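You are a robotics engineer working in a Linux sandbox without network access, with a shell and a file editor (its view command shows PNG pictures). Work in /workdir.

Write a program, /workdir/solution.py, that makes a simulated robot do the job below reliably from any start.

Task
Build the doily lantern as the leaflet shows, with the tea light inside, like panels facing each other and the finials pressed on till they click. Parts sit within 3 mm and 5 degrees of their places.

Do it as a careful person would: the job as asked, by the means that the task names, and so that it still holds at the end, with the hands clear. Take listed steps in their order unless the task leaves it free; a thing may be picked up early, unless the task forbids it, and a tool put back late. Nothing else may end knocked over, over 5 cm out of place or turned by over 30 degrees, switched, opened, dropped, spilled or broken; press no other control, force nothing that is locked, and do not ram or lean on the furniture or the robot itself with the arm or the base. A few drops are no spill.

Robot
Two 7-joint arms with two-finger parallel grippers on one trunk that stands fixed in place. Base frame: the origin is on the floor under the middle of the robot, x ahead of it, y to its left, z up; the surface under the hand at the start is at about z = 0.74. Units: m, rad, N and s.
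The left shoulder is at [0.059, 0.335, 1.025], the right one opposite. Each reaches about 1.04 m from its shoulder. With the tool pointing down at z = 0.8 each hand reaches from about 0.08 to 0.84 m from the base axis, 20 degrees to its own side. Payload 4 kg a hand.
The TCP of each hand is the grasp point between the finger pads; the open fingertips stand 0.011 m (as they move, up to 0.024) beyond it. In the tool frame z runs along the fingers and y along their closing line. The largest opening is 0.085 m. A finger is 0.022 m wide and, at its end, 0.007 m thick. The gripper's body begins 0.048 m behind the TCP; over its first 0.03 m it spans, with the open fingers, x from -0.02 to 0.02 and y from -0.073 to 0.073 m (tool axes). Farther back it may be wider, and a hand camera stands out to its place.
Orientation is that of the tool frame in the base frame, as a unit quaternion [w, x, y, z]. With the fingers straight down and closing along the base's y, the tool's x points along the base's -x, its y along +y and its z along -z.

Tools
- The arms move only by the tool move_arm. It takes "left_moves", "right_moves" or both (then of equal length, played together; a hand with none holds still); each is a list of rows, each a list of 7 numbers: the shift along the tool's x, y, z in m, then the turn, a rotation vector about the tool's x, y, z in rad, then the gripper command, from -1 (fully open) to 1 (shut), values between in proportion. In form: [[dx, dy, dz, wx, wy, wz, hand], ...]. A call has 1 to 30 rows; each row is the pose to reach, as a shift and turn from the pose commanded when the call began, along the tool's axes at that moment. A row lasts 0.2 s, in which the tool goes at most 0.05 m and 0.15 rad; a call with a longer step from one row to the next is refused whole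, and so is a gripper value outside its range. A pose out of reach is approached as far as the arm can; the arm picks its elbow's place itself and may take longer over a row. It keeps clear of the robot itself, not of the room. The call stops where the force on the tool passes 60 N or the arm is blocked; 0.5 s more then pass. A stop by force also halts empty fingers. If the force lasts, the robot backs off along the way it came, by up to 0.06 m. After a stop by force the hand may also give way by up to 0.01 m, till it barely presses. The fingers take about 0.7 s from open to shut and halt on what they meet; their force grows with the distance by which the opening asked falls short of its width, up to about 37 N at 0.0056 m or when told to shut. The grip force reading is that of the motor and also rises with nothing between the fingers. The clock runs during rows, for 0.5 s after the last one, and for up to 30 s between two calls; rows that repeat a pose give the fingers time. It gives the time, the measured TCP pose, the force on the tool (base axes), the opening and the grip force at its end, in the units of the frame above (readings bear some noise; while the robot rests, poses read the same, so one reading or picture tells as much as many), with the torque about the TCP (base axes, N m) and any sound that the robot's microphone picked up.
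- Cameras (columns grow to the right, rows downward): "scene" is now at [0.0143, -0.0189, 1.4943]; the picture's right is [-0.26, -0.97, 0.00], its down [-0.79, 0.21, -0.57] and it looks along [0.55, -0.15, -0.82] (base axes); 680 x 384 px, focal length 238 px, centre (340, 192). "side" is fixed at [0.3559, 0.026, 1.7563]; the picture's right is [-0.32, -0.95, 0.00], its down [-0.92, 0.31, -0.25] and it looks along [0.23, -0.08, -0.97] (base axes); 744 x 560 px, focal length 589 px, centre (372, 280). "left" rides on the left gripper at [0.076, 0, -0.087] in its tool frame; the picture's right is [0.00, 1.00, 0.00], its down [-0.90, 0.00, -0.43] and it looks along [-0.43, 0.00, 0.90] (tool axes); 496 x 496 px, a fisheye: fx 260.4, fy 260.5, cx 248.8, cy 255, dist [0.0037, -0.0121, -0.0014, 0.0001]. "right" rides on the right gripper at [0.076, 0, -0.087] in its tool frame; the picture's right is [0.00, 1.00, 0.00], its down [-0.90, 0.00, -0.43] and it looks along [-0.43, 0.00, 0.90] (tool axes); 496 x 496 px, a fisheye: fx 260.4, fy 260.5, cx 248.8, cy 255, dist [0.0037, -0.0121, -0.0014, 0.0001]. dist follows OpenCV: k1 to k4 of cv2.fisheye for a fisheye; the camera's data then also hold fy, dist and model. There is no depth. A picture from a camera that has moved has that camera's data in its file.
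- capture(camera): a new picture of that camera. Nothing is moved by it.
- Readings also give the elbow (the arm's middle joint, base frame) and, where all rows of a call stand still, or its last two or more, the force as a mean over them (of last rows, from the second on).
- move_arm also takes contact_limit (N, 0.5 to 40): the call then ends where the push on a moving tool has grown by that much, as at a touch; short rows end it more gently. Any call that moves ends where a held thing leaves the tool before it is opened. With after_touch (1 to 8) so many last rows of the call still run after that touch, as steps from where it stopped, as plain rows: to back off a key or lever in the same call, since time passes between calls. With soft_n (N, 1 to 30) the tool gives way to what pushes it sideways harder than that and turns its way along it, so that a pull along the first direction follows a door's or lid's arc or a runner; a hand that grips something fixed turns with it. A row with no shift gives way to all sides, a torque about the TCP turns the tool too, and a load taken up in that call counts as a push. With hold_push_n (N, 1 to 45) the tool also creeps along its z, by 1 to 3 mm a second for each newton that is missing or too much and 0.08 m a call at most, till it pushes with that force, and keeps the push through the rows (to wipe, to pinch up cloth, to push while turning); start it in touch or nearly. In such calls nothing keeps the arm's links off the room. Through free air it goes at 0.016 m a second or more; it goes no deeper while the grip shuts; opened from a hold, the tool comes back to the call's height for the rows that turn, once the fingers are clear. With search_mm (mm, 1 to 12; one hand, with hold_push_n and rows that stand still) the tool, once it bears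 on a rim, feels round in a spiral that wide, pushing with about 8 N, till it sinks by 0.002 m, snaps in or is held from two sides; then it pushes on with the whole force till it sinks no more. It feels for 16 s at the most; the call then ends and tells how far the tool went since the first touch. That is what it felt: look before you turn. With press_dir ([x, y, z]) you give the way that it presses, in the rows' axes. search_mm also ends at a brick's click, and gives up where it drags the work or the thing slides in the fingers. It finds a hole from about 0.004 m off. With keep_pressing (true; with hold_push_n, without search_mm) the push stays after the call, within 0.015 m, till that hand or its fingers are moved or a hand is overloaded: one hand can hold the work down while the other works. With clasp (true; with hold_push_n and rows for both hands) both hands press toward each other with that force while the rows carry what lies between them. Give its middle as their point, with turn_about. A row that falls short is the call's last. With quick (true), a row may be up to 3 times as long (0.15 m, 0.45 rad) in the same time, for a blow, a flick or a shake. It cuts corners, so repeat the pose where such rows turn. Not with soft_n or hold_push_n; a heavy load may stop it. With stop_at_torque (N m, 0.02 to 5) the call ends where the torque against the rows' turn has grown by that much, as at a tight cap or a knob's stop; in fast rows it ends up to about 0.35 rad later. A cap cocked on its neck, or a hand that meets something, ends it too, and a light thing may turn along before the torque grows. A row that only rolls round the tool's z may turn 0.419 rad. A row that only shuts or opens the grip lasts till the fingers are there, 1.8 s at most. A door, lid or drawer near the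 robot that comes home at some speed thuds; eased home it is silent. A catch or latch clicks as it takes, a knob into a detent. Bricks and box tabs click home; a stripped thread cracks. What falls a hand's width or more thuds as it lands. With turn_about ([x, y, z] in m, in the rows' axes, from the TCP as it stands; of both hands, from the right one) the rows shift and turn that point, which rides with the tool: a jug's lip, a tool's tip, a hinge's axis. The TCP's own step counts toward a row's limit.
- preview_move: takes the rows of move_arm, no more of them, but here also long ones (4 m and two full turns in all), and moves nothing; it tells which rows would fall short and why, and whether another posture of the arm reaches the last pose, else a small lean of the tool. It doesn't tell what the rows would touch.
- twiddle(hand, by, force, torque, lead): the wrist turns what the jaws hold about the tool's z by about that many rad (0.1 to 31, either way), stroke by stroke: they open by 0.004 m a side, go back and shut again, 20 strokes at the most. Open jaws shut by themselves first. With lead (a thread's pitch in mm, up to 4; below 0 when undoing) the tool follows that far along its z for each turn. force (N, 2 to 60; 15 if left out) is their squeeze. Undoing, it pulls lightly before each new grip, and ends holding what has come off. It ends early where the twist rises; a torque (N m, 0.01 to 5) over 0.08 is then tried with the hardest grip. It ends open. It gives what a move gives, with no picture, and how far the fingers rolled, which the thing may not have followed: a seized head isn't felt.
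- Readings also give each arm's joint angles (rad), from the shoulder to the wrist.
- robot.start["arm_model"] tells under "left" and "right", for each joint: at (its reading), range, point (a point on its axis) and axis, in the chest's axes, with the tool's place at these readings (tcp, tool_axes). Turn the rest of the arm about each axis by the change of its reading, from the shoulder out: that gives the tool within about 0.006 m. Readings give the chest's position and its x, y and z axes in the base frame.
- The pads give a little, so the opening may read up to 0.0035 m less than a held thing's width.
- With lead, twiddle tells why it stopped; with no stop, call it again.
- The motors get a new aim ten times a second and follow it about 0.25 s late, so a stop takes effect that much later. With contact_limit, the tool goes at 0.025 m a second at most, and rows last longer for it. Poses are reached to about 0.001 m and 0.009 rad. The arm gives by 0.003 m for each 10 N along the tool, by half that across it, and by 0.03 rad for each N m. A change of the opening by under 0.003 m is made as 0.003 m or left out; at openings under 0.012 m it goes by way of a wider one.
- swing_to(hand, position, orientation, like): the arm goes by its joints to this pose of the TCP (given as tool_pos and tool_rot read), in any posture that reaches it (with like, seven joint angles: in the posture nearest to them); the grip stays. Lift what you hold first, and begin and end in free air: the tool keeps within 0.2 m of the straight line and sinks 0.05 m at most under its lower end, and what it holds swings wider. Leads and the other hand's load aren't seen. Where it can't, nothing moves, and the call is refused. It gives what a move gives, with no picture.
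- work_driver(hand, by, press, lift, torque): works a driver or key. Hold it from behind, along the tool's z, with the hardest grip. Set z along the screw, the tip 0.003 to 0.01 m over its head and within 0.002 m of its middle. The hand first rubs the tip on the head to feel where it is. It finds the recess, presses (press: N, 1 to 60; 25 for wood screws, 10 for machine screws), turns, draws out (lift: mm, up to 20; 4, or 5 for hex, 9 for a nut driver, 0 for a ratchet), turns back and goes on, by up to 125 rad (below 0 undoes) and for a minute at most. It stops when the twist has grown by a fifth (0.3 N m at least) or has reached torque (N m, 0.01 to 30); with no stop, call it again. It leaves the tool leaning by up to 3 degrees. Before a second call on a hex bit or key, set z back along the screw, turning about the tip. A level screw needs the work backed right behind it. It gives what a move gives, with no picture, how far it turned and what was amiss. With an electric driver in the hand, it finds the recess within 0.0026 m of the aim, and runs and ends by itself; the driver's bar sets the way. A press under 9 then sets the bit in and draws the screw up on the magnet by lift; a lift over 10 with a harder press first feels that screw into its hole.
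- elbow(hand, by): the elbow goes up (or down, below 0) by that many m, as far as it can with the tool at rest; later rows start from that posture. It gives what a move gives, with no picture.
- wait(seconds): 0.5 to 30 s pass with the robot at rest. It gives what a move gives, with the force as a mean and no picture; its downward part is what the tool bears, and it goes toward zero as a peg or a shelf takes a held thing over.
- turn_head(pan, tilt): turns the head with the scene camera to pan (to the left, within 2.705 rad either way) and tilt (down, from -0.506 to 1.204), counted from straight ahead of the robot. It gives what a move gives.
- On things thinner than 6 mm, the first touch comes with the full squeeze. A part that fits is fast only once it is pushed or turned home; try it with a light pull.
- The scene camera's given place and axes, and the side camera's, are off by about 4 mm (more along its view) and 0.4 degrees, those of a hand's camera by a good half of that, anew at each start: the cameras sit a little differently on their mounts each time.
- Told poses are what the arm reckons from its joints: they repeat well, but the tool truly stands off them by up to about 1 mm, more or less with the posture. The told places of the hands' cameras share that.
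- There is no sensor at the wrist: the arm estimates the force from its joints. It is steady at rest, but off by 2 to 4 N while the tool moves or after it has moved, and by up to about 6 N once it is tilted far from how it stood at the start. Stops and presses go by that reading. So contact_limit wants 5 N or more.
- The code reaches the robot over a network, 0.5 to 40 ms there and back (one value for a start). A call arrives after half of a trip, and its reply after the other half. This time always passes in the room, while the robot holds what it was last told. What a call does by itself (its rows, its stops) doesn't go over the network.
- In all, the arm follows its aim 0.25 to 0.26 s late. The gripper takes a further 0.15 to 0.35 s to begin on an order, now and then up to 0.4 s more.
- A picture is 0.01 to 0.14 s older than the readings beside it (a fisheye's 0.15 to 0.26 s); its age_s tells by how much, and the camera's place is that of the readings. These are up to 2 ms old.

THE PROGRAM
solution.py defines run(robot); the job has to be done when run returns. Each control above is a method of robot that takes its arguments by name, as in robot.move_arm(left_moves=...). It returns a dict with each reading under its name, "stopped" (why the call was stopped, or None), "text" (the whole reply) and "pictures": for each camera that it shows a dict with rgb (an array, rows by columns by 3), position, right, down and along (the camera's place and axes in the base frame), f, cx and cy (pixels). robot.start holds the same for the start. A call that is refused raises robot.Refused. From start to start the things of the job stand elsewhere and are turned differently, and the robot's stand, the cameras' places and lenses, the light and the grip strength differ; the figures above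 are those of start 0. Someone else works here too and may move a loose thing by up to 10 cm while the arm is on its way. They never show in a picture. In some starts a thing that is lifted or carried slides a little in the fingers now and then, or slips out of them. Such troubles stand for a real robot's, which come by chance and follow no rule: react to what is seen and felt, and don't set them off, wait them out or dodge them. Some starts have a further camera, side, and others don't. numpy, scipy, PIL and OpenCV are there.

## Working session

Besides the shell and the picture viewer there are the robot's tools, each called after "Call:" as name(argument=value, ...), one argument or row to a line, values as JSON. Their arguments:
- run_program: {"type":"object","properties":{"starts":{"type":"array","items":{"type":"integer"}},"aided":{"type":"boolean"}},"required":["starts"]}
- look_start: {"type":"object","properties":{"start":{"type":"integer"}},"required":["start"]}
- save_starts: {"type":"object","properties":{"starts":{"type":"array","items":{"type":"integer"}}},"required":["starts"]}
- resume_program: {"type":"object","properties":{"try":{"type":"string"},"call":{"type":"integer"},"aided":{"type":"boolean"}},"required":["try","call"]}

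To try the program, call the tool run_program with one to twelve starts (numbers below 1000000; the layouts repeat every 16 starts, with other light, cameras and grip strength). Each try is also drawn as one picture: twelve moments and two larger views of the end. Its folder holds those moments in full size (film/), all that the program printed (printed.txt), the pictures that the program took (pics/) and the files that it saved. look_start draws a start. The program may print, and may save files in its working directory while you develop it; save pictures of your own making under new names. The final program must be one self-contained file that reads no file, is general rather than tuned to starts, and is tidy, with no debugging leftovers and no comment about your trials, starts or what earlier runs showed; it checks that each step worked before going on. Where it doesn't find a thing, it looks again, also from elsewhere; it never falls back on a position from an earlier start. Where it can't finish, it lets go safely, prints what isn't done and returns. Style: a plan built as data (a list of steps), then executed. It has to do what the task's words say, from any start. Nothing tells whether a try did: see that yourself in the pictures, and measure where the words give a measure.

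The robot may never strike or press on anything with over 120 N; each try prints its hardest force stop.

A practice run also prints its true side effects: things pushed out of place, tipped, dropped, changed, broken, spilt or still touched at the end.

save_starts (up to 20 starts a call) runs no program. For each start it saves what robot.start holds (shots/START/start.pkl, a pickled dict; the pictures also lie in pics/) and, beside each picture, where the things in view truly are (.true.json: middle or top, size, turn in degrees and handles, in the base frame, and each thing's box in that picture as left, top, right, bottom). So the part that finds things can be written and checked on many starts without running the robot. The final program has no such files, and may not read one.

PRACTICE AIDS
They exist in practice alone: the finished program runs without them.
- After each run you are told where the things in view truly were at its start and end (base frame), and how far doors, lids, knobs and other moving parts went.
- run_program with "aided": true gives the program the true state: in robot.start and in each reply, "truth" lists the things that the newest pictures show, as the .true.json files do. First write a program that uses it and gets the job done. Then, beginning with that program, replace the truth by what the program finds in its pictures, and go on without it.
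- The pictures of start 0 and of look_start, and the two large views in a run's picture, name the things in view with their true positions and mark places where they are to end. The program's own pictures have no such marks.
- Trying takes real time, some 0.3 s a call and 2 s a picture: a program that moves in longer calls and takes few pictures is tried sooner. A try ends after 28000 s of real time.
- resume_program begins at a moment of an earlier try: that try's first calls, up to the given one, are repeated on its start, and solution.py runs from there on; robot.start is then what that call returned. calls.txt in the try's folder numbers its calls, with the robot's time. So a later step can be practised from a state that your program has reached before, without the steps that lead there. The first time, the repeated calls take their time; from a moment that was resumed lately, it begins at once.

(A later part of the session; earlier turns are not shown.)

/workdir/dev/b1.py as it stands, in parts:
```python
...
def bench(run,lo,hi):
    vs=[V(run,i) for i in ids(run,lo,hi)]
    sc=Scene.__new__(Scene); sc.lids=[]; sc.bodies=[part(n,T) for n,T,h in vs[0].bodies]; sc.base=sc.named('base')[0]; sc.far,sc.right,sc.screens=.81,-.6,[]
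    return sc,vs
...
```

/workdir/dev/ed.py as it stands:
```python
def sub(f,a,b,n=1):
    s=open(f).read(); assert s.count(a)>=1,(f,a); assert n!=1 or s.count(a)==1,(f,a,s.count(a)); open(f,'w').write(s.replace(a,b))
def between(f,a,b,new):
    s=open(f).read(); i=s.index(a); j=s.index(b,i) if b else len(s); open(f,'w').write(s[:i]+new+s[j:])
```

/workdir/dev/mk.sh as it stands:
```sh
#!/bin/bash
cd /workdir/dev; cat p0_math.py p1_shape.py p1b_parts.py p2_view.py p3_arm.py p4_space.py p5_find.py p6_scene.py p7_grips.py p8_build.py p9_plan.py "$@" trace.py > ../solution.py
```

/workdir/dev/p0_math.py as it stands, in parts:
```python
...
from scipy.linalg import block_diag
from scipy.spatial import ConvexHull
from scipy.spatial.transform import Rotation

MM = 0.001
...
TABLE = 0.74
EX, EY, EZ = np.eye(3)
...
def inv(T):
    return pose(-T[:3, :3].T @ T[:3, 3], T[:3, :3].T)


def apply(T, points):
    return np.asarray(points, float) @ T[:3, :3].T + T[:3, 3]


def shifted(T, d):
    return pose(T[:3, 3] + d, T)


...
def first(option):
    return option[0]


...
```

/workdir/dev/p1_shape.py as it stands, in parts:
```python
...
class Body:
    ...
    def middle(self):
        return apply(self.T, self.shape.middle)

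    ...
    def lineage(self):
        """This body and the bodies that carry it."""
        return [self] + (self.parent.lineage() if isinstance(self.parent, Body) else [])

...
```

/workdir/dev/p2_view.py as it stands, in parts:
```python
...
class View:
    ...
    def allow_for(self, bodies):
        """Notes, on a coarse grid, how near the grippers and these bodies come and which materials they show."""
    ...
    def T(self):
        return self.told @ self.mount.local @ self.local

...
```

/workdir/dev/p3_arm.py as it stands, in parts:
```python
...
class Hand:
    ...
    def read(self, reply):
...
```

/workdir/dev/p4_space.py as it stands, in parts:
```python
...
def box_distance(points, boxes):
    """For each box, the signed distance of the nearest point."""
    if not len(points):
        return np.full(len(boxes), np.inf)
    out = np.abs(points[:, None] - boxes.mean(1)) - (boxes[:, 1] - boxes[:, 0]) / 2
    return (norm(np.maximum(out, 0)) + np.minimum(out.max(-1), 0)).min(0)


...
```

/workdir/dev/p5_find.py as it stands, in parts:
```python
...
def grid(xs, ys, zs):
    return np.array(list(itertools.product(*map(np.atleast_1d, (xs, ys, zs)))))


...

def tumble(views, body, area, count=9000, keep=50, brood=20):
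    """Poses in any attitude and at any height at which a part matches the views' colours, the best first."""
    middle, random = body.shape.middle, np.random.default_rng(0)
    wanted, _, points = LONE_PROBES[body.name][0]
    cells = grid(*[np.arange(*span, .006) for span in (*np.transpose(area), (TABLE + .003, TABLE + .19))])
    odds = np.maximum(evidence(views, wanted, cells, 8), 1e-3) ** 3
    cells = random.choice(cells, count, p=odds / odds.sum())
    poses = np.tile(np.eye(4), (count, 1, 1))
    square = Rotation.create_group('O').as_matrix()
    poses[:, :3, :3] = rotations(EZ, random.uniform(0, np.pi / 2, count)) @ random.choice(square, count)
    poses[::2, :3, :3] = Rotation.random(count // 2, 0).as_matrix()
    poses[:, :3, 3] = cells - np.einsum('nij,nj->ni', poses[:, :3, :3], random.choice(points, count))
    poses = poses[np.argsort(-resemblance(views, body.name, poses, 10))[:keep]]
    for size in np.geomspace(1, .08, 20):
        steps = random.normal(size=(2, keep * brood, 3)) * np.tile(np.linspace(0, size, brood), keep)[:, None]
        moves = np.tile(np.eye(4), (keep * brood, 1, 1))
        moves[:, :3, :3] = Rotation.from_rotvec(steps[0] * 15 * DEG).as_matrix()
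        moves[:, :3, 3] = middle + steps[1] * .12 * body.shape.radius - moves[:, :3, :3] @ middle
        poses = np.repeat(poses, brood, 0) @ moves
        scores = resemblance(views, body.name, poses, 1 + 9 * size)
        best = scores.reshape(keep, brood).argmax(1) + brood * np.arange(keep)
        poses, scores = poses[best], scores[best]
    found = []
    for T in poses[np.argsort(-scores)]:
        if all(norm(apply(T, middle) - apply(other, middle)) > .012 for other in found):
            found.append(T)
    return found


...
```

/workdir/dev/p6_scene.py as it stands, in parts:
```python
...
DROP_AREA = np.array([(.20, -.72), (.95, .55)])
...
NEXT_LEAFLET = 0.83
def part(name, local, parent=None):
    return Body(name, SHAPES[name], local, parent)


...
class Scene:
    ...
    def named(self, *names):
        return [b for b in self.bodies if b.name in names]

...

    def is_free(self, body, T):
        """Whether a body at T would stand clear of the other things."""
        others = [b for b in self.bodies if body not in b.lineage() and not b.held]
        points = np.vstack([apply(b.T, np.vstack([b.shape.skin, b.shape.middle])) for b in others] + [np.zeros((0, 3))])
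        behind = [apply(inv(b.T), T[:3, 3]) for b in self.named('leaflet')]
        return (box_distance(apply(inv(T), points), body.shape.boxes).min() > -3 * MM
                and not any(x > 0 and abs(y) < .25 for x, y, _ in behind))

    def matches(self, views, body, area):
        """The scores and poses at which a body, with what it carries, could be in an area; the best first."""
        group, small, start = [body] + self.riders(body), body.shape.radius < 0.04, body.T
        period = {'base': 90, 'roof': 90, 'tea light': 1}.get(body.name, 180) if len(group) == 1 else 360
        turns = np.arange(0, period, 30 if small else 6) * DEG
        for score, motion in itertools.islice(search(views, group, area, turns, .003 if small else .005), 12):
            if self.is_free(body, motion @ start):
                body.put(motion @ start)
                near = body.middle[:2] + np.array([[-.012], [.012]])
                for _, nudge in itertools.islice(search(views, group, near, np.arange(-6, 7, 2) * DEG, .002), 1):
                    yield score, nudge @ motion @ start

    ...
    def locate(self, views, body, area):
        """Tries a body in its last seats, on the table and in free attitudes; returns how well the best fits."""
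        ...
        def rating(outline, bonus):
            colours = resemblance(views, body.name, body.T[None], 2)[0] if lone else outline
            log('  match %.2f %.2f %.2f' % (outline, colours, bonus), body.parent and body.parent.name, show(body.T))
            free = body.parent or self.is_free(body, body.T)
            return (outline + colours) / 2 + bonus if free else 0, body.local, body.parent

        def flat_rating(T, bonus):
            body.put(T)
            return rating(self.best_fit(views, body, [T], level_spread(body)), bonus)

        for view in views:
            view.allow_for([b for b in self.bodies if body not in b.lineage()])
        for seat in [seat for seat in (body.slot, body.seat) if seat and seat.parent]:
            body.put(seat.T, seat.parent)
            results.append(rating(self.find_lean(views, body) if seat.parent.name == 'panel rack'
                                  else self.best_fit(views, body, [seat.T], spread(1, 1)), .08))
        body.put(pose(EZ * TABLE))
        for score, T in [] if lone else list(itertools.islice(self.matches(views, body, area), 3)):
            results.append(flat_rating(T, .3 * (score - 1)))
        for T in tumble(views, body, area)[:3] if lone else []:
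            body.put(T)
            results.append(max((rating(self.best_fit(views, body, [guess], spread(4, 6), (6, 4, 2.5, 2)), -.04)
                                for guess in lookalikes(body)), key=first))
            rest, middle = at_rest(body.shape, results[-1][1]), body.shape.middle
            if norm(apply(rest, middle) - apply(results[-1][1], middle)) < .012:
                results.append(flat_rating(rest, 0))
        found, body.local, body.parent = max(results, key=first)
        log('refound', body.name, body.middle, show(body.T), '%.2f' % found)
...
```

```bash
cd /workdir/dev; cat /tmp/x.py; echo ------; cat /tmp/x2.py; echo -----; cat e9.py; echo -----; cat drop.py; echo ----; cat trace.py; echo ----; cat lg.sh; cat dbg.py; ls ../runs | tail -30
```

```text
exec(open('/workdir/dev/b1.py').read())
CASES=[('019_start20',82,91,'post'),('019_start21',275,288,'blue panel'),('019_start23',222,233,'pink panel'),('013_start7',300,312,'blue panel'),('013_start6',938,968,'post'),('019_start22',522,528,'finial'),('019_start22',589,598,'finial'),('019_start22',609,618,'finial')]
def show(T): return "z%s"%T[:3,2].round(2)
_log=log; log=lambda *a: _log(*a) if a[0]=="refound" else None
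for run,lo,hi,n in CASES:
    sc,vs=bench(run,lo,hi); b=min(sc.named(n),key=lambda b:b.T[0,3]*0-(.7<b.T[2,3]<.88 or b.T[2,3]>.89)) if n=='finial' else lost(sc,n); vs=vs[:4]; print(run,len(vs),b.middle); t=time.time()
    sc.locate(vs,b,np.clip(b.middle[:2]+np.array([[-.25],[.25]]),*DROP_AREA)); print('%.1fs'%(time.time()-t))
    pickle.dump(b.T,open('/tmp/%s_%d.pkl'%(run,lo),'wb'))
------
exec(open('/workdir/dev/b1.py').read())
CASES=[('021_start0',194,230,'tea light'),('021_start3',194,230,'tea light'),('021_start3',600,650,'tea light'),('021_start4',82,120,'tea light'),('021_start5',108,140,'tea light'),('021_start11',78,110,'tea light'),('021_start10',70,110,'base'),('021_start0',168,180,'tea light'),('021_start13',63,75,'tea light'),('021_start13',97,110,'tea light'),('021_start3',154,166,'base')]
_log=log
for run,lo,hi,n in CASES:
    sc,vs=bench(run,lo,hi); b=sc.named(n)[0]; vs=vs[:3]; print(run,[v.id for v in vs],b.middle.round(3)); t=time.time()
    log=lambda *a: _log(*a) if a[0]=='refound' or len(sys.argv)>1 else None
    def show(T): return 'z%s'%T[:3,2].round(2)
    sc.locate(vs,b,np.clip(b.middle[:2]+np.array([[-.25],[.25]]),*DROP_AREA)); print('%.1fs'%(time.time()-t))
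    pickle.dump(b.T,open('/tmp/%s_%d.pkl'%(run,lo),'wb'))
-----

DROPS = {'tea light': 3}
FLIP = ('tea light',)
PLAN = PLAN[:6] + PLAN[-1:]
TRIES = 6
-----

# ---- dev harness: opens the fingers on the way, to practise recovery
DROPS = dict(globals().get('DROPS', {}))
_rng = []
_follow, _put = follow, Handler.put
_armed = [None]
def _put2(self, hand, seat):
    if not _rng: _rng.append(np.random.default_rng(int(abs(self.rig.robot.start['pictures']['scene']['position'][0]) * 1e6) + globals().get('SALT', 0)))
    n = hand.load.name
    want = DROPS.get(n, 0)
    _armed[0] = None
    if want > 0 and _rng[0].uniform() < min(want, 1) * globals().get('ODDS', 1):
        DROPS[n] = want - 1
        _armed[0] = (hand, hand.T[:3, 3].copy(), _rng[0].uniform(.1, .95) * norm(hand.load.middle - seat.middle))
    try: return _put(self, hand, seat)
    finally: _armed[0] = None
def _follow2(hand, a, b, T, splits=5):
    if _armed[0] and _armed[0][0] is hand and hand.load:
        _, p0, d = _armed[0]
        Q = np.linspace(a, b, 21); P = hand.kinematics.forward(Q)[2]
        far = np.nonzero(norm((P[:, :3, 3] - p0)[:, :2]) > d)[0]
        if len(far):
            _armed[0] = None; k = max(far[0], 1)
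            _follow(hand, a, Q[k], P[k], splits)
            if globals().get('FLIP') and hand.load.name in FLIP:
                hand.rise(.05); hand.move(about(hand.aim[:3, 3], turn(hand.aim[:3, 1], _rng[0].choice([-.5, .7]))) @ hand.aim)
            log('INJECT drop', hand.load.name, hand.load.middle)
            c = hand.command; hand.open_to(hand.grip.opening); hand.stay(3); hand.command = c; hand.stay(3)
            log('INJECT did not fall')
            return _follow(hand, Q[k], b, T, splits)
    return _follow(hand, a, b, T, splits)
follow, Handler.put = _follow2, _put2
def run(robot):
    builder = Builder(robot)
    for k, (title, action, *arguments) in enumerate(PLAN):
        log('==', title)
        try:
            builder.perform(action, arguments)
        except Trouble as trouble:
            builder.give_up(); builder.lost = []; builder.scene.lids = []
            print(f'FAILED {title}: {trouble}')
            if 'tea' not in title: return
----
import pickle, time as _time
_n=[0]
def _wrap_rig():
    call,look=Rig.call,Rig.look
    def c(self,control,**a):
        ag=''
        if control=='swing_to':
            H=self.hands[a['hand']]; J,_,TT=H.kinematics.forward(np.linspace(H.q,a['like'],12))
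            G=np.array([armgap(H,T,j[3]) for T,j in zip(TT,J)])
            ag='armgap min %s end %s'%((G.min(0)*1000).round().astype(int).tolist(),(G[-1]*1000).round().astype(int).tolist())
        try: r=call(self,control,**a)
        except Exception as e:
            _n[0]+=0; open('trace.txt','a').write('REFUSED %s %s %s %s\n'%(control,str(e)[:400],ag,np.round(a.get('position',0),3))); raise
        _n[0]+=1
        h=a.get('hand') or ('left' if 'left_moves' in a else 'right')
        rows=a.get(h+'_moves'); opt={k:v for k,v in a.items() if 'moves' not in k and k not in('hand','position','orientation','like')}
        std=('time_s','left_','right_','chest','head pan','left joints','right joints','stops so far')
        extra=[l for l in r['text'].split('\n') if not l.startswith(std)]
        s='#%d t=%.0f %s %s %s %s -> p=%s F=%s w=%.1f g=%s %s'%(_n[0],r['time_s'],h[0].upper(),control[:5],('n%d d=%s'%(len(rows),(np.array(rows[-1][:3])*1000).round(1).tolist())) if rows else '',opt or '',
            (np.array(r[h+'_tool_pos'])*1000).round(1).tolist(),r[h+'_ft_force'],r[h+'_width']*1000,r[h+'_grasp_force'],' | '.join(extra)[:260]+ag)
        open('trace.txt','a').write(s+'\n'); self.last=r
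        if VERBOSE[0]: print(s)
        return r
    def l(self,*cams):
        told={n:h.T.copy() for n,h in self.hands.items()}
        vs=look(self,*cams)
        for v in vs:
            _n[0]+=1; v.id=_n[0]
            d=dict(v.__dict__); d['rgb']=d['rgb'].astype(np.uint8); d['mount']=v.mount.local.copy(); d['readT']=told
            for k in list(d):
                if k in('image','linear','classes','nearest','known','remote','rims'): del d[k]
            d['bodies']=[(b.name,b.seen_at(v),b.held) for b in _scene[0].bodies if b.name in SHAPES] if _scene else []
            pickle.dump(d,open('v%03d_%s.pkl'%(_n[0],v.camera),'wb')); open('trace.txt','a').write('#%d look %s\n'%(_n[0],v.camera))
        return vs
    Rig.call,Rig.look=c,l
VERBOSE=[False]
_wrap_rig()
def show(T): return '%s mm rot %s'%((T[:3,3]*1000).round(2),(rotvec(T)/DEG).round(2))
np.set_printoptions(precision=3,suppress=True,linewidth=200)
def log(*a):
    s=' '.join(map(str,a)); open('trace.txt','a').write('LOG '+s+'\n'); open('log.txt','a').write('[%d %.0fs] '%(_n[0],_time.process_time())+s+'\n')
_scene=[]
_si=Scene.__init__
def _init(self,rig): _si(self,rig); _scene.append(self)
Scene.__init__=_init
def armgap(H,T,elbow):
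    def pts(h,T,e):
        l=np.vstack([arm_line(h,T,e),apply(T,[EZ*.0])]); return [np.linspace(a,b,8) for a,b in zip(l,l[1:])]
    A,B=pts(H,T,elbow),pts(H.other,H.other.T,H.other.elbow)
    d=lambda a,b: norm(np.vstack(a)[:,None]-np.vstack(b)).min()
    return [d(A[:3],B[:3]),d(A[3:],B[:3]),d(A[:3],B[3:]),d(A[3:],B[3:])]
----
#!/bin/bash
# lg.sh run_start [from-pattern]
sed -e 's/  */ /g' -e 's/\[ /[/g' -e 's/ mm rot//g' /workdir/runs/$1/log.txt | cut -c1-170
import pickle
def tool_of(rd,h):
    q=rd[h+'_tool_rot']; return pose(rd[h+'_tool_pos'],Rotation.from_quat([q[1],q[2],q[3],q[0]]).as_matrix())
def load_view(f,mounts):
    p=pickle.load(open(f,'rb')); rd=p['reading']
    if 'left_tool_rot' not in rd:
        v=View(p['cam'],p,mounts[p['cam']],{},{}); v.name=p['name']
        v.tools={p['cam']:v.told@inv(pose((.0758,0,-.0874),rotation(EY*-25.5*DEG)@rotation(EZ*90*DEG)))}; v.widths={p['cam']:.085}; return v
    v=View(p['cam'],p,mounts[p['cam']],{h:tool_of(rd,h) for h in('left','right')},{h:rd[h+'_width'] for h in('left','right')}); v.name=p['name']; v.rd=rd
    return v
def overlay(v,bodies,scene=(),sc=4,pad=12,crop=None,raw=False,found=True):
    scn=list(scene)+[b for b in bodies if b not in scene]
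    px=np.vstack([v.project(apply(b.seen_at(v),b.shape.corners)) for b in bodies])
    lo=np.clip(px.min(0)-pad,0,v.size-2).astype(int); hi=np.clip(px.max(0)+pad,lo+2,v.size).astype(int)
    if crop is not None: lo=np.array(crop[:2]); hi=np.array(crop[2:])
    im=cv2.resize(np.clip(v.image[lo[1]:hi[1],lo[0]:hi[0],::-1]*200,0,255).astype(np.uint8),None,fx=sc,fy=sc,interpolation=cv2.INTER_CUBIC)
    if not raw:
      for b in bodies:
        loc,n,t,w=find_edges(v,b,scn,2)
        P=v.project(apply(b.seen_at(v),loc))
        for p,tt,ww in zip(P,t,w):
            ok=ww>0.1 and norm(p-tt)<1
            cv2.circle(im,tuple((((p-lo+.5)*sc-.5)*16).astype(int)),16,(0,255,0) if ok else (0,0,255),-1,cv2.LINE_AA,4)
    return im
def sheet(ims,out,W=1500):
    rows=[];cur=[];x=0
    for i in ims:
        i=i[:,:W]
        if x+i.shape[1]>W: rows.append(cur);cur=[];x=0
        cur.append(i);x+=i.shape[1]
    rows.append(cur)
    M=np.zeros((sum(max(i.shape[0] for i in r) for r in rows),max(sum(i.shape[1] for i in r) for r in rows),3),np.uint8);y=0
    for r in rows:
        x=0
        for i in r: M[y:y+i.shape[0],x:x+i.shape[1]]=i;x+=i.shape[1]
        y+=max(i.shape[0] for i in r)
    cv2.imwrite(out,M)
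def show(T): return '%s mm rot %s'%((T[:3,3]*1000).round(2),(rotvec(T)/DEG).round(2))
np.set_printoptions(precision=4,suppress=True,linewidth=200)

def lv(f,mounts=None):
    d=pickle.load(open(f,'rb')); v=View.__new__(View); v.__dict__.update(d); v.rgb=v.rgb.astype(np.float32); v.local=np.eye(4)
    if mounts is None: v.mount=Mount(); v.mount.local=d['mount']
    else: v.mount=mounts.setdefault(v.camera,Mount())
    v.remote={}; v.image=v.rgb/v.white(); v.linear=v.image**2.2; return v
def lvs(run,mounts=None,lo=0,hi=9999):
    import glob,re
    fs=sorted(glob.glob(f'/workdir/runs/{run}*/v*.pkl'),key=lambda f:int(re.search(r'/v(\d+)_',f)[1]))
    return [lv(f,mounts) for f in fs if lo<=int(re.search(r'/v(\d+)_',f)[1])<=hi]

class FH:
    def __init__(s,name,T=None): s.name=name; s.T=T
    def seen_at(s,v): return v.tools[s.name]
017_start9
018_start9
019_start16
019_start17
019_start18
019_start19
019_start20
019_start21
019_start22
019_start23
020_start0
020_start11
020_start14
020_start3
020_start4
020_start8
021_start0
021_start10
021_start11
021_start13
021_start15
021_start3
021_start4
021_start5
022_start11
022_start12
022_start2
022_start4
022_start5
022_start9
```

```bash
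cd /workdir/dev; cat ed.py; cat b1.py; cat t7.py; ls ../runs/022_start4 | head -20; for s in 2 4 5 9 11 12; do echo == $s; ./lg.sh 022_start$s | grep -E "INJECT|refound|TROUBLE|FAILED|drag" | cut -c1-130 | head -14; done
```

```text
def sub(f,a,b,n=1):
    s=open(f).read(); assert s.count(a)>=1,(f,a); assert n!=1 or s.count(a)==1,(f,a,s.count(a)); open(f,'w').write(s.replace(a,b))
def between(f,a,b,new):
    s=open(f).read(); i=s.index(a); j=s.index(b,i) if b else len(s); open(f,'w').write(s[:i]+new+s[j:])
# bench helpers: rebuild scene + views of a run
exec(open('/workdir/dev/g2.py').read())
def ids(run,lo,hi): return [i for i in sorted(int(re.search(r'/v(\d+)_',f)[1]) for f in glob.glob(f'/workdir/runs/{run}/v*.pkl')) if lo<=i<=hi]
def bench(run,lo,hi):
    vs=[V(run,i) for i in ids(run,lo,hi)]
    sc=Scene.__new__(Scene); sc.lids=[]; sc.bodies=[part(n,T) for n,T,h in vs[0].bodies]; sc.base=sc.named('base')[0]; sc.far,sc.right,sc.screens=.81,-.6,[]
    return sc,vs
def lost(sc,name): return max(sc.named(name),key=lambda b:apply(b.T,b.shape.corners)[:,2].min())
def rv(p,r): return pose(np.array(p)*MM,rotation(np.array(r)*DEG))
PAL=np.array([(255,255,255),(150,200,240),(40,70,130),(0,200,255),(30,30,60),(200,100,255),(255,120,0),(0,0,0),(0,255,0),(160,160,0)],np.uint8)
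def cls(v): return PAL[v.classes]
def rawim(v): return np.clip(v.image[...,::-1]*200,0,255).astype(np.uint8)
def builder(run,lo,hi):
    sc,vs=bench(run,lo,hi); B=Builder(FakeRobot(int(run.split('start')[1])%16)); sc.rig=B.rig; B.scene=sc; B.site=sc.base.T
    sc.right=-pickle.load(open('/workdir/shots/scene%d.pkl'%(int(run.split('start')[1])%16),'rb'))[1][1,3]; sc.far=sc.named('leaflet')[0].T[0,3]
    for b in sc.bodies:
        for c in sc.named('base','post rack','panel rack'):
            if c is not b and b.parent is None and b.name not in('base','post rack','panel rack') and lean(b.T)<.1 and .744<b.T[2,3]<.9 and np.all(np.abs(apply(inv(c.T),b.T[:3,3])[:2])<c.shape.corners.max(0)[:2]): b.put(b.T,c)
    return B,vs
# offline plan test: python t7.py starts...   (start>=100: random layout)
exec(open('/workdir/dev/g2.py').read())
OUT=[]
def log(*a):
    if a[0]=='choose': OUT.append('%s:%s%s=%s'%(a[1][:2],a[2][0][0] if a[2] else '-',a[2][1] if a[2] else '',a[3]))
    elif a[0] in('TROUBLE','no watcher'): OUT.append('<'+' '.join(map(str,a))+'>')
def load_scene(B,s):
    L,W=pickle.load(open(f'/workdir/shots/scene{s%16}.pkl','rb')); sc=B.scene; sc.bodies=[]; sc.lids=[]
    for n,T,p in L: b=part(n,T); b.put(T,sc.bodies[p] if p is not None else None); sc.bodies.append(b)
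    sc.base=sc.named('base')[0]; lf=sc.named('leaflet')[0]; sc.far,sc.right=lf.T[0,3],-W[1,3]; sc.screens=[part('leaflet',shifted(lf.T,EY*NEXT_LEAFLET))]
    if s>=100:
        r=np.random.default_rng(s); mv=[b for b in sc.bodies if b.name in('base','roof','tea light','finial')]; leaf=sc.named('leaflet')[0]
        done=[b for b in sc.bodies if b.parent is None and b not in mv]
        for b in sorted(mv,key=lambda b:-b.shape.radius):
            while 1:
                x=r.uniform(.37,.78); y={'base':r.uniform(-.18,.08),'roof':r.uniform(-.43,.02)}.get(b.name,r.uniform(-.45,.09))
                T=flat_pose(x,y,0,r.uniform(0,7))@shifted(b.T,-b.middle*(1,1,0))
                if all(room_around(b.shape,T,o)>.022 and (o is leaf or room_around(o.shape,o.T,part(b.name,T))>.022) for o in done) and (x<leaf.T[0,3] or y>leaf.T[1,3]+.25): break
            b.put(T); done.append(b)
def fmove(h,*P,**k):
    T=P[-1]; h.T=h.aim=T; q,e,_,room=h.kinematics.inverse(T); i=np.abs(q-h.q).max(1).argmin(); h.q,h.elbow=q[i],e[i]
def fswing(h,T,q): h.T=h.aim=T; h.q=np.array(q); h.elbow=h.kinematics.forward(h.q[None])[0][0,3]; NS[0]+=1
def fopen(h,w): h.width=w
Hand.move,Hand.swing,Hand.open_to=fmove,fswing,fopen
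NS=[0]
class Off(Builder):
    def survey(s): load_scene(s,S); [park(s.scene,h) for h in s.hands]
    def take(s,hand,body,grip):
        way,hold=s.way_to_take(hand,body,grip); hand.open_to(grip.opening); travel(s.scene,hand,way.before,way.q)
        body.origin=Seat(body.name,body.T); hand.width=grip.width; hand.load=body; hand.grip=grip; body.parent,body.local=hand,inv(hold)
    def lay(s,hand,T):
        hand.move(T@inv(hand.load.local)); s.let_go(hand,T); OUT.append('->(%.2f,%.2f)'%tuple(T[:2,3]))
    def insert(s,hand,seat,spin):
        s.watch(hand,seat); hand.move(seat.T@spin@inv(hand.load.local)); s.let_go(hand,seat.T@spin,seat.parent)
    def press(s,f): pass
if __name__=='__main__':
  for S in map(int,sys.argv[1:]):
    B=Off(FakeRobot(S%16)); OUT.clear(); t=time.time(); NS[0]=0; TRIES=1
    for title,action,*a in PLAN:
        try: B.perform(getattr(Off,action.__name__),a)
        except Trouble as e: OUT.append('FAIL'); break
    print(S,'%.0fs %dsw'%(time.time()-t,NS[0]),*OUT,flush=True)
calls.txt
film
film.png
log.txt
pics
printed.txt
solution.py
trace.txt
v003_left.pkl
v005_left.pkl
v007_left.pkl
v010_left.pkl
v013_right.pkl
v015_right.pkl
v018_right.pkl
v021_right.pkl
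v025_left.pkl
v029_right.pkl
v041_right.pkl
v044_right.pkl
== 2
[38 16s] INJECT drop tea light [0.521 -0.075 0.873]
[41 16s] TROUBLE the tea light slipped out of the fingers
[52 19s] refound tea light [0.465 -0.126 0.759] [446.93 -125.05 759.16] [-2.2 90.04 -6.64] 0.75
[60 23s] refound tea light [0.466 -0.126 0.759] [447.09 -125.05 759.17] [-72.45 68.21 -74.98] 0.75
[60 25s] drag right [0.046 0.019 0. ] [465.53 -126.87 785.26] [166.3 -68.88 0. ] 0.16889339679618715
[66 25s] dragged [18.52 -46.63 -16.24] [-0.26 -0.02 0.18] [-0.6 0.1 -0.7]
[79 29s] refound tea light [0.464 -0.123 0.759] [445.06 -121.96 759.18] [-1.53 90.06 -7.3 ] 0.74
[86 32s] refound tea light [0.463 -0.123 0.759] [444.95 -121.79 759.31] [-1.46 90.05 -7.38] 0.73
[86 34s] drag left [-0.064 -0.064 0. ] [463.48 -121.89 785.4 ] [166.3 -68.88 0. ] 0.18023043144096718
[92 35s] dragged [0.17 91.07 -15.6 ] [0.11 -0.04 0.18] [2.2 1.9 0.7]
[104 37s] refound tea light [0.421 -0.132 0.759] [421.24 -132.19 740.17] [-0. 0. -114.63] 0.76
[110 40s] refound tea light [0.422 -0.133 0.76 ] [421.87 -133.21 741.91] [-1.08 0.43 -23.87] 0.75
[123 44s] INJECT drop tea light [0.445 -0.047 0.874]
[126 44s] TROUBLE the tea light slipped out of the fingers
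== 4
[53 18s] INJECT drop tea light [0.433 0.017 0.862]
[56 18s] TROUBLE the tea light slipped out of the fingers
[67 23s] refound tea light [0.368 -0.157 0.758] [367.73 -157.13 739.98] [0. 0. -0.5] 0.78
[75 26s] refound tea light [0.368 -0.157 0.759] [368.18 -156.64 740.1 ] [0. 0. 1.16] 0.78
[89 30s] INJECT drop tea light [0.429 -0.122 0.863]
[92 30s] TROUBLE the tea light slipped out of the fingers
[104 33s] refound tea light [0.462 -0.008 0.758] [461.68 -8.2 739.98] [-0. 0. 162.11] 0.77
[112 37s] refound tea light [0.461 -0.008 0.758] [461.35 -8.2 739.86] [-0. 0.01 1.28] 0.77
[127 41s] INJECT drop tea light [0.552 -0.023 0.891]
[130 41s] TROUBLE the tea light slipped out of the fingers
[141 45s] refound tea light [0.291 -0.134 0.856] [304.22 -133.27 843.44] [-2.14 -45.49 7.04] 0.42
[147 51s] refound tea light [0.198 -0.124 0.765] [215.62 -123.28 758.89] [-53.13 -55.23 77.97] 0.43
[168 63s] refound tea light [0.81 0.524 0.821] [821.85 525.01 835.37] [55.07 -129.76 -18.13] 0.83
[175 74s] refound tea light [0.809 0.525 0.821] [820.81 525.52 835.11] [84.31 -119.04 -29.04] 0.76
== 5
[55 17s] INJECT drop tea light [0.553 0.033 0.865]
[58 17s] TROUBLE the tea light slipped out of the fingers
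[70 21s] refound tea light [0.559 0.045 0.759] [559.25 44.85 740.03] [-0. 0. -0.24] 0.81
[77 24s] refound tea light [0.559 0.045 0.758] [559.31 44.71 740. ] [-0. 0. -1.66] 0.76
[89 28s] INJECT drop tea light [0.475 -0.026 0.877]
[92 28s] TROUBLE the tea light slipped out of the fingers
[106 31s] refound tea light [0.558 0.085 0.759] [575.85 87.36 758.93] [-51.36 -81.77 63.34] 0.70
[112 34s] refound tea light [0.558 0.085 0.762] [576. 87.3 761.37] [-123.53 -17.5 127.52] 0.68
[137 45s] INJECT drop tea light [0.581 -0.073 0.931]
[140 45s] TROUBLE the tea light slipped out of the fingers
[151 48s] refound tea light [0.394 -0.305 0.882] [393.66 -296.29 865.8 ] [15.96 -27.75 115.88] 0.34
[171 59s] refound tea light [0.798 0.57 0.832] [810.09 570.5 845.72] [168.25 -0.84 -61.7 ] 0.81
[178 69s] refound tea light [0.806 0.583 0.825] [817.69 583.07 839.73] [-169.02 0.64 59.9 ] 0.77
[178 71s] drag left [-0.034 -0.083 0. ] [796.99 583.36 871.04] [175.73 -0. 38.96] 5.748894984297141
== 9
[38 15s] INJECT drop tea light [0.525 -0.159 0.87 ]
[41 15s] TROUBLE the tea light slipped out of the fingers
[52 19s] refound tea light [0.313 -0.119 0.908] [329.03 -126.77 903.73] [-100.45 27.14 128.63] 0.35
[60 24s] refound tea light [0.246 -0.023 0.78 ] [264.49 -23.06 779.15] [-119.86 -10.31 124.42] 0.36
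[81 37s] refound tea light [0.93 0.495 0.773] [941.03 495.58 787.38] [167.9 0.96 -58.64] 0.72
[81 45s] refound tea light [0.919 0.494 0.781] [929.8 494.23 795.79] [-112.29 -104.06 35.14] 0.75
[81 48s] TROUBLE the tea light cannot be reached
[81 50s] TROUBLE the tea light cannot be reached
[81 52s] TROUBLE the tea light cannot be reached
[81 54s] TROUBLE the tea light cannot be reached
[81 56s] TROUBLE the tea light cannot be reached
== 11
[53 17s] INJECT drop tea light [0.512 -0.235 0.864]
[56 17s] TROUBLE the tea light slipped out of the fingers
[66 21s] refound tea light [0.438 -0.136 0.762] [446.18 -151.96 760.54] [-83.74 56.47 94.6 ] 0.62
[73 25s] refound tea light [0.435 -0.132 0.758] [434.79 -132.25 739.9 ] [-0. 0. -127.54] 0.79
[85 28s] INJECT drop tea light [0.442 -0.091 0.872]
[88 28s] TROUBLE the tea light slipped out of the fingers
[101 32s] refound tea light [0.341 -0.259 0.901] [341.51 -265.96 917.52] [-78.71 146.43 30.73] 0.42
[108 38s] refound tea light [0.244 -0.142 0.776] [262.77 -141.62 773.89] [118.23 0.09 -135.73] 0.37
[129 51s] refound tea light [0.89 0.453 0.799] [900.9 453.05 814.06] [-170.13 -0.55 56.88] 0.75
[136 61s] refound tea light [0.86 0.467 0.82 ] [871.37 467.52 834.26] [-69.65 -126.98 25.2 ] 0.73
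[141 62s] TROUBLE the tea light is not where it was
[145 63s] refound tea light [0.897 0.513 0.763] [910.8 512.87 775.39] [-122.23 -75.21 55.73] 0.83
[148 67s] refound tea light [0.98 0.499 0.799] [969.12 503.21 784.26] [-8.44 40.74 -59.83] 0.75
[148 69s] TROUBLE the tea light cannot be reached
== 12
[29 13s] TROUBLE the base is not where it was
[39 17s] refound base [0.479 -0.098 0.758] [478.72 -98.04 740.42] [0.03 0.01 117.94] 0.96
[46 22s] refound base [0.479 -0.098 0.758] [478.72 -98.22 740.05] [-0.03 0.04 -62.06] 0.92
[74 26s] INJECT drop tea light [0.574 -0.075 0.872]
[77 26s] TROUBLE the tea light slipped out of the fingers
[90 30s] refound tea light [0.521 0.128 0.924] [529.69 111.02 924.22] [-88.12 53.64 88.42] 0.38
[98 35s] refound tea light [0.555 0.181 0.901] [568.77 172.16 892.44] [-47.58 -39.65 30.94] 0.45
[118 48s] refound tea light [0.897 0.472 0.792] [908.71 469.82 806.29] [-163.49 2.98 61.48] 0.71
[125 59s] refound tea light [0.938 0.446 0.917] [930.36 446.75 899.92] [-3.22 25.55 -30.31] 0.72
[125 60s] TROUBLE the tea light cannot be reached
[126 62s] TROUBLE the tea light cannot be reached
[126 63s] TROUBLE the tea light cannot be reached
[126 65s] TROUBLE the tea light cannot be reached
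[126 67s] TROUBLE the tea light cannot be reached
```

```bash
cd /workdir/dev; cp -r bak3 bak4 2>/dev/null; cp p*.py bak4/; python - <<'E'
exec(open('ed.py').read())
sub('p0_math.py','from scipy.spatial import ConvexHull\n','from scipy.spatial import ConvexHull, cKDTree\n')
sub('p5_find.py','''def tumble(views, body, area, count=9000, keep=50, brood=20):
    """Poses in any attitude and at any height at which a part matches the views' colours, the best first."""''',
'''def tumble(views, body, cells, count=9000, keep=50, brood=20):
    """Poses in any attitude, reaching into one of the cells, at which a part matches the views; the best first."""''')
sub('p5_find.py','''    cells = grid(*[np.arange(*span, .006) for span in (*np.transpose(area), (TABLE + .003, TABLE + .19))])
''','')
between('p6_scene.py','    def is_free(self, body, T):','    def matches(','''    def surroundings(self, body):
        """Points all over the things that a body could touch."""
        others = [b for b in self.bodies + self.screens if body not in b.lineage() and not b.held]
        return np.vstack([apply(b.T, np.vstack([b.shape.skin, b.shape.middle])) for b in others] + [np.zeros((1, 3))])

    def clearance(self, body, T):
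        """How far a body at T would be from the other things; below 0 inside one of them or behind a leaflet."""
        behind = [apply(inv(b.T), T[:3, 3]) for b in self.named('leaflet') + self.screens]
        if any(x > 0 and abs(y) < .25 for x, y, _ in behind):
            return -1
        return box_distance(apply(inv(T), self.surroundings(body)), body.shape.boxes).min()

    def resting_places(self, body, area):
        """Points in an area that lie just over the table or close to a thing on it."""
        cells = grid(*[np.arange(*span, .006) for span in (*np.transpose(area), (TABLE + .003, TABLE + .19))])
        near = cKDTree(self.surroundings(body)).query(cells, distance_upper_bound=.025)[0]
        return cells[np.minimum(near, cells[:, 2] - TABLE) < .03]

''')
sub('p6_scene.py','if self.is_free(body, motion @ start):','if self.clearance(body, motion @ start) > -3 * MM:')
sub('p6_scene.py','''            free = body.parent or self.is_free(body, body.T)
            return (outline + colours) / 2 + bonus if free else 0, body.local, body.parent
''','''            room = 0 if body.parent else self.clearance(body, body.T)
            bonus -= 10 * max(min(room, apply(body.T, body.shape.corners)[:, 2].min() - TABLE) - .006, 0)
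            return (outline + colours) / 2 + bonus if room > -3 * MM else 0, body.local, body.parent
''')
sub('p6_scene.py','view.allow_for([b for b in self.bodies if body not in b.lineage()])','view.allow_for([b for b in self.bodies + self.screens if body not in b.lineage()])')
sub('p6_scene.py','tumble(views, body, area)[:3]','tumble(views, body, self.resting_places(body, area))[:3]')
sub('b1.py',"sc.far,sc.right,sc.screens=.81,-.6,[]","sc.far,sc.right,sc.screens=.81,-.6,[part('leaflet',shifted(sc.named('leaflet')[0].T,EY*NEXT_LEAFLET))]")
E
cat > /tmp/x3.py <<'E'
exec(open('/workdir/dev/b1.py').read())
CASES=[('022_start2',127,160),('022_start4',131,169),('022_start5',141,172),('022_start9',42,82),('022_start11',89,130),('022_start12',78,119)]
_log=log
for run,lo,hi in CASES:
    sc,vs=bench(run,lo,hi); b=sc.named('tea light')[0]; print(run,[v.id for v in vs],b.middle.round(3),'leaflet',sc.named('leaflet')[0].T[:2,3]); t=time.time()
    log=lambda *a: _log(*a) if a[0]=='refound' or len(sys.argv)>1 else None
    def show(T): return 'z%s'%T[:3,2].round(2)
    sc.locate(vs,b,DROP_AREA); print('%.1fs'%(time.time()-t))
E
export OMP_NUM_THREADS=1; (python /tmp/x3.py > /tmp/o3.txt 2>&1 &) ; python /tmp/x.py 2>&1 | grep refound; python /tmp/x2.py | grep refound; cat /tmp/o3.txt
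```

```text
refound post [0.6885 0.3444 0.7598] z[-0.1   0.98 -0.19] 0.89
refound blue panel [ 0.5673 -0.0864  0.7534] z[-0.47  0.88 -0.  ] 0.77
refound pink panel [ 0.6678 -0.0752  0.781 ] z[ 0.83 -0.55  0.  ] 0.66
refound blue panel [0.4156 0.0842 0.7419] z[ 0.99 -0.13  0.  ] 0.96
refound post [ 0.3961 -0.2793  0.7489] z[ 0.63  0.77 -0.  ] 0.82
refound finial [ 0.6586 -0.2526  0.7479] z[ 0.69 -0.72  0.  ] 0.96
refound finial [ 0.6621 -0.2447  0.7477] z[ 0.72 -0.69 -0.  ] 0.98
refound finial [ 0.5007 -0.1362  0.7478] z[ 0.69 -0.72 -0.  ] 0.92
refound tea light [ 0.3724 -0.0227  0.753 ] z[-0.46  0.57 -0.68] 0.69
refound tea light [ 0.5559 -0.135   0.7589] z[-0.97  0.26  0.  ] 0.70
refound tea light [ 0.5573 -0.1461  0.7666] z[-0.08  0.98  0.16] 0.40
refound tea light [ 0.5273 -0.0199  0.7953] z[ 0.97 -0.04 -0.24] 0.39
refound tea light [ 0.4633 -0.0352  0.789 ] z[ 0.   -0.03  1.  ] 0.58
refound tea light [ 0.2453 -0.1476  0.7631] z[-0.95 -0.06  0.31] 0.41
refound base [0.5804 0.0195 0.7682] z[ 0.06 -0.15  0.99] 0.85
refound tea light [ 0.3979 -0.0467  0.7587] z[ 0. -0.  1.] 0.79
refound tea light [ 0.4792 -0.1283  0.7587] z[-0. -0.  1.] 0.63
refound tea light [ 0.4171 -0.1897  0.7586] z[-0.  0.  1.] 0.82
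refound base [ 0.5046 -0.135   0.7583] z[-0. -0.  1.] 0.95
```

```bash
sleep 45; cat /tmp/o3.txt; cd /workdir; cat dev/sv.py
```

```text
022_start2 [130, 134, 138, 140, 142, 144, 147, 150, 152, 155, 158] [ 0.445 -0.047  0.874] leaflet [ 0.8289 -0.18  ]
refound tea light [0.6212 0.5391 0.7608] z[ 0.2  -0.61 -0.77] 0.59
9.0s
022_start4 [135, 138, 141, 144, 147, 150, 152, 154, 157, 160, 162, 165, 168] [ 0.552 -0.022  0.891] leaflet [ 0.78  -0.185]
refound tea light [0.5683 0.5339 0.7637] z[-0.12 -0.47 -0.87] 0.64
9.5s
022_start5 [144, 147, 151, 153, 155, 157, 160, 163, 165, 168, 171] [ 0.58  -0.073  0.93 ] leaflet [ 0.755 -0.125]
refound tea light [ 0.3096 -0.5653  0.7589] z[-0.48  0.88  0.  ] 0.75
7.4s
022_start9 [45, 48, 52, 57, 60, 63, 65, 67, 70, 73, 75, 78, 81] [ 0.524 -0.158  0.869] leaflet [ 0.83 -0.23]
refound tea light [0.6271 0.5032 0.7529] z[-0.43 -0.59 -0.68] 0.60
9.8s
022_start11 [93, 97, 101, 105, 108, 111, 113, 115, 118, 121, 123, 126, 129] [ 0.441 -0.091  0.872] leaflet [ 0.8297 -0.23  ]
refound tea light [ 0.8776 -0.6584  0.7589] z[-0.76 -0.65 -0.  ] 0.74
9.4s
022_start12 [82, 86, 90, 94, 98, 100, 102, 104, 107, 110, 112, 115, 118] [ 0.573 -0.074  0.872] leaflet [ 0.805 -0.175]
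refound tea light [0.6223 0.4853 0.7605] z[-0.3  -0.41 -0.86] 0.59
10.5s
# sv.py run_start out ids... : pictures (with the model as it was believed when taken, if o)
exec(open('/workdir/dev/g2.py').read())
run,out=sys.argv[1:3]; ims=[]; os.path.exists(out) and os.remove(out); sc=float(os.environ.get('SC',1)); crop=eval(os.environ.get('CROP','None'))
for a in sys.argv[3:]:
    v=V(run,int(a.rstrip('o')))
    B=[Body(n,SHAPES[n],T) for n,T,h in getattr(v,'bodies',[]) if n!='leaflet']
    if a.endswith('o'): im=overlay(v,B,sc=sc,crop=crop or (0,0,*v.size))
    else: im=overlay(v,[Body('x',SHAPES['base'],np.eye(4))],sc=sc,crop=crop or (0,0,*v.size),raw=True)
    cv2.putText(im,str(v.id)+v.camera[0],(4,16),0,.55,(0,255,255),2); ims.append(im)
sheet(ims,out)
```

```bash
cd /workdir/dev; OMP_NUM_THREADS=1 SC=1 python sv.py 022_start9 /tmp/a.png 63 67 70 73 75 81
```

```text
(no output)
```

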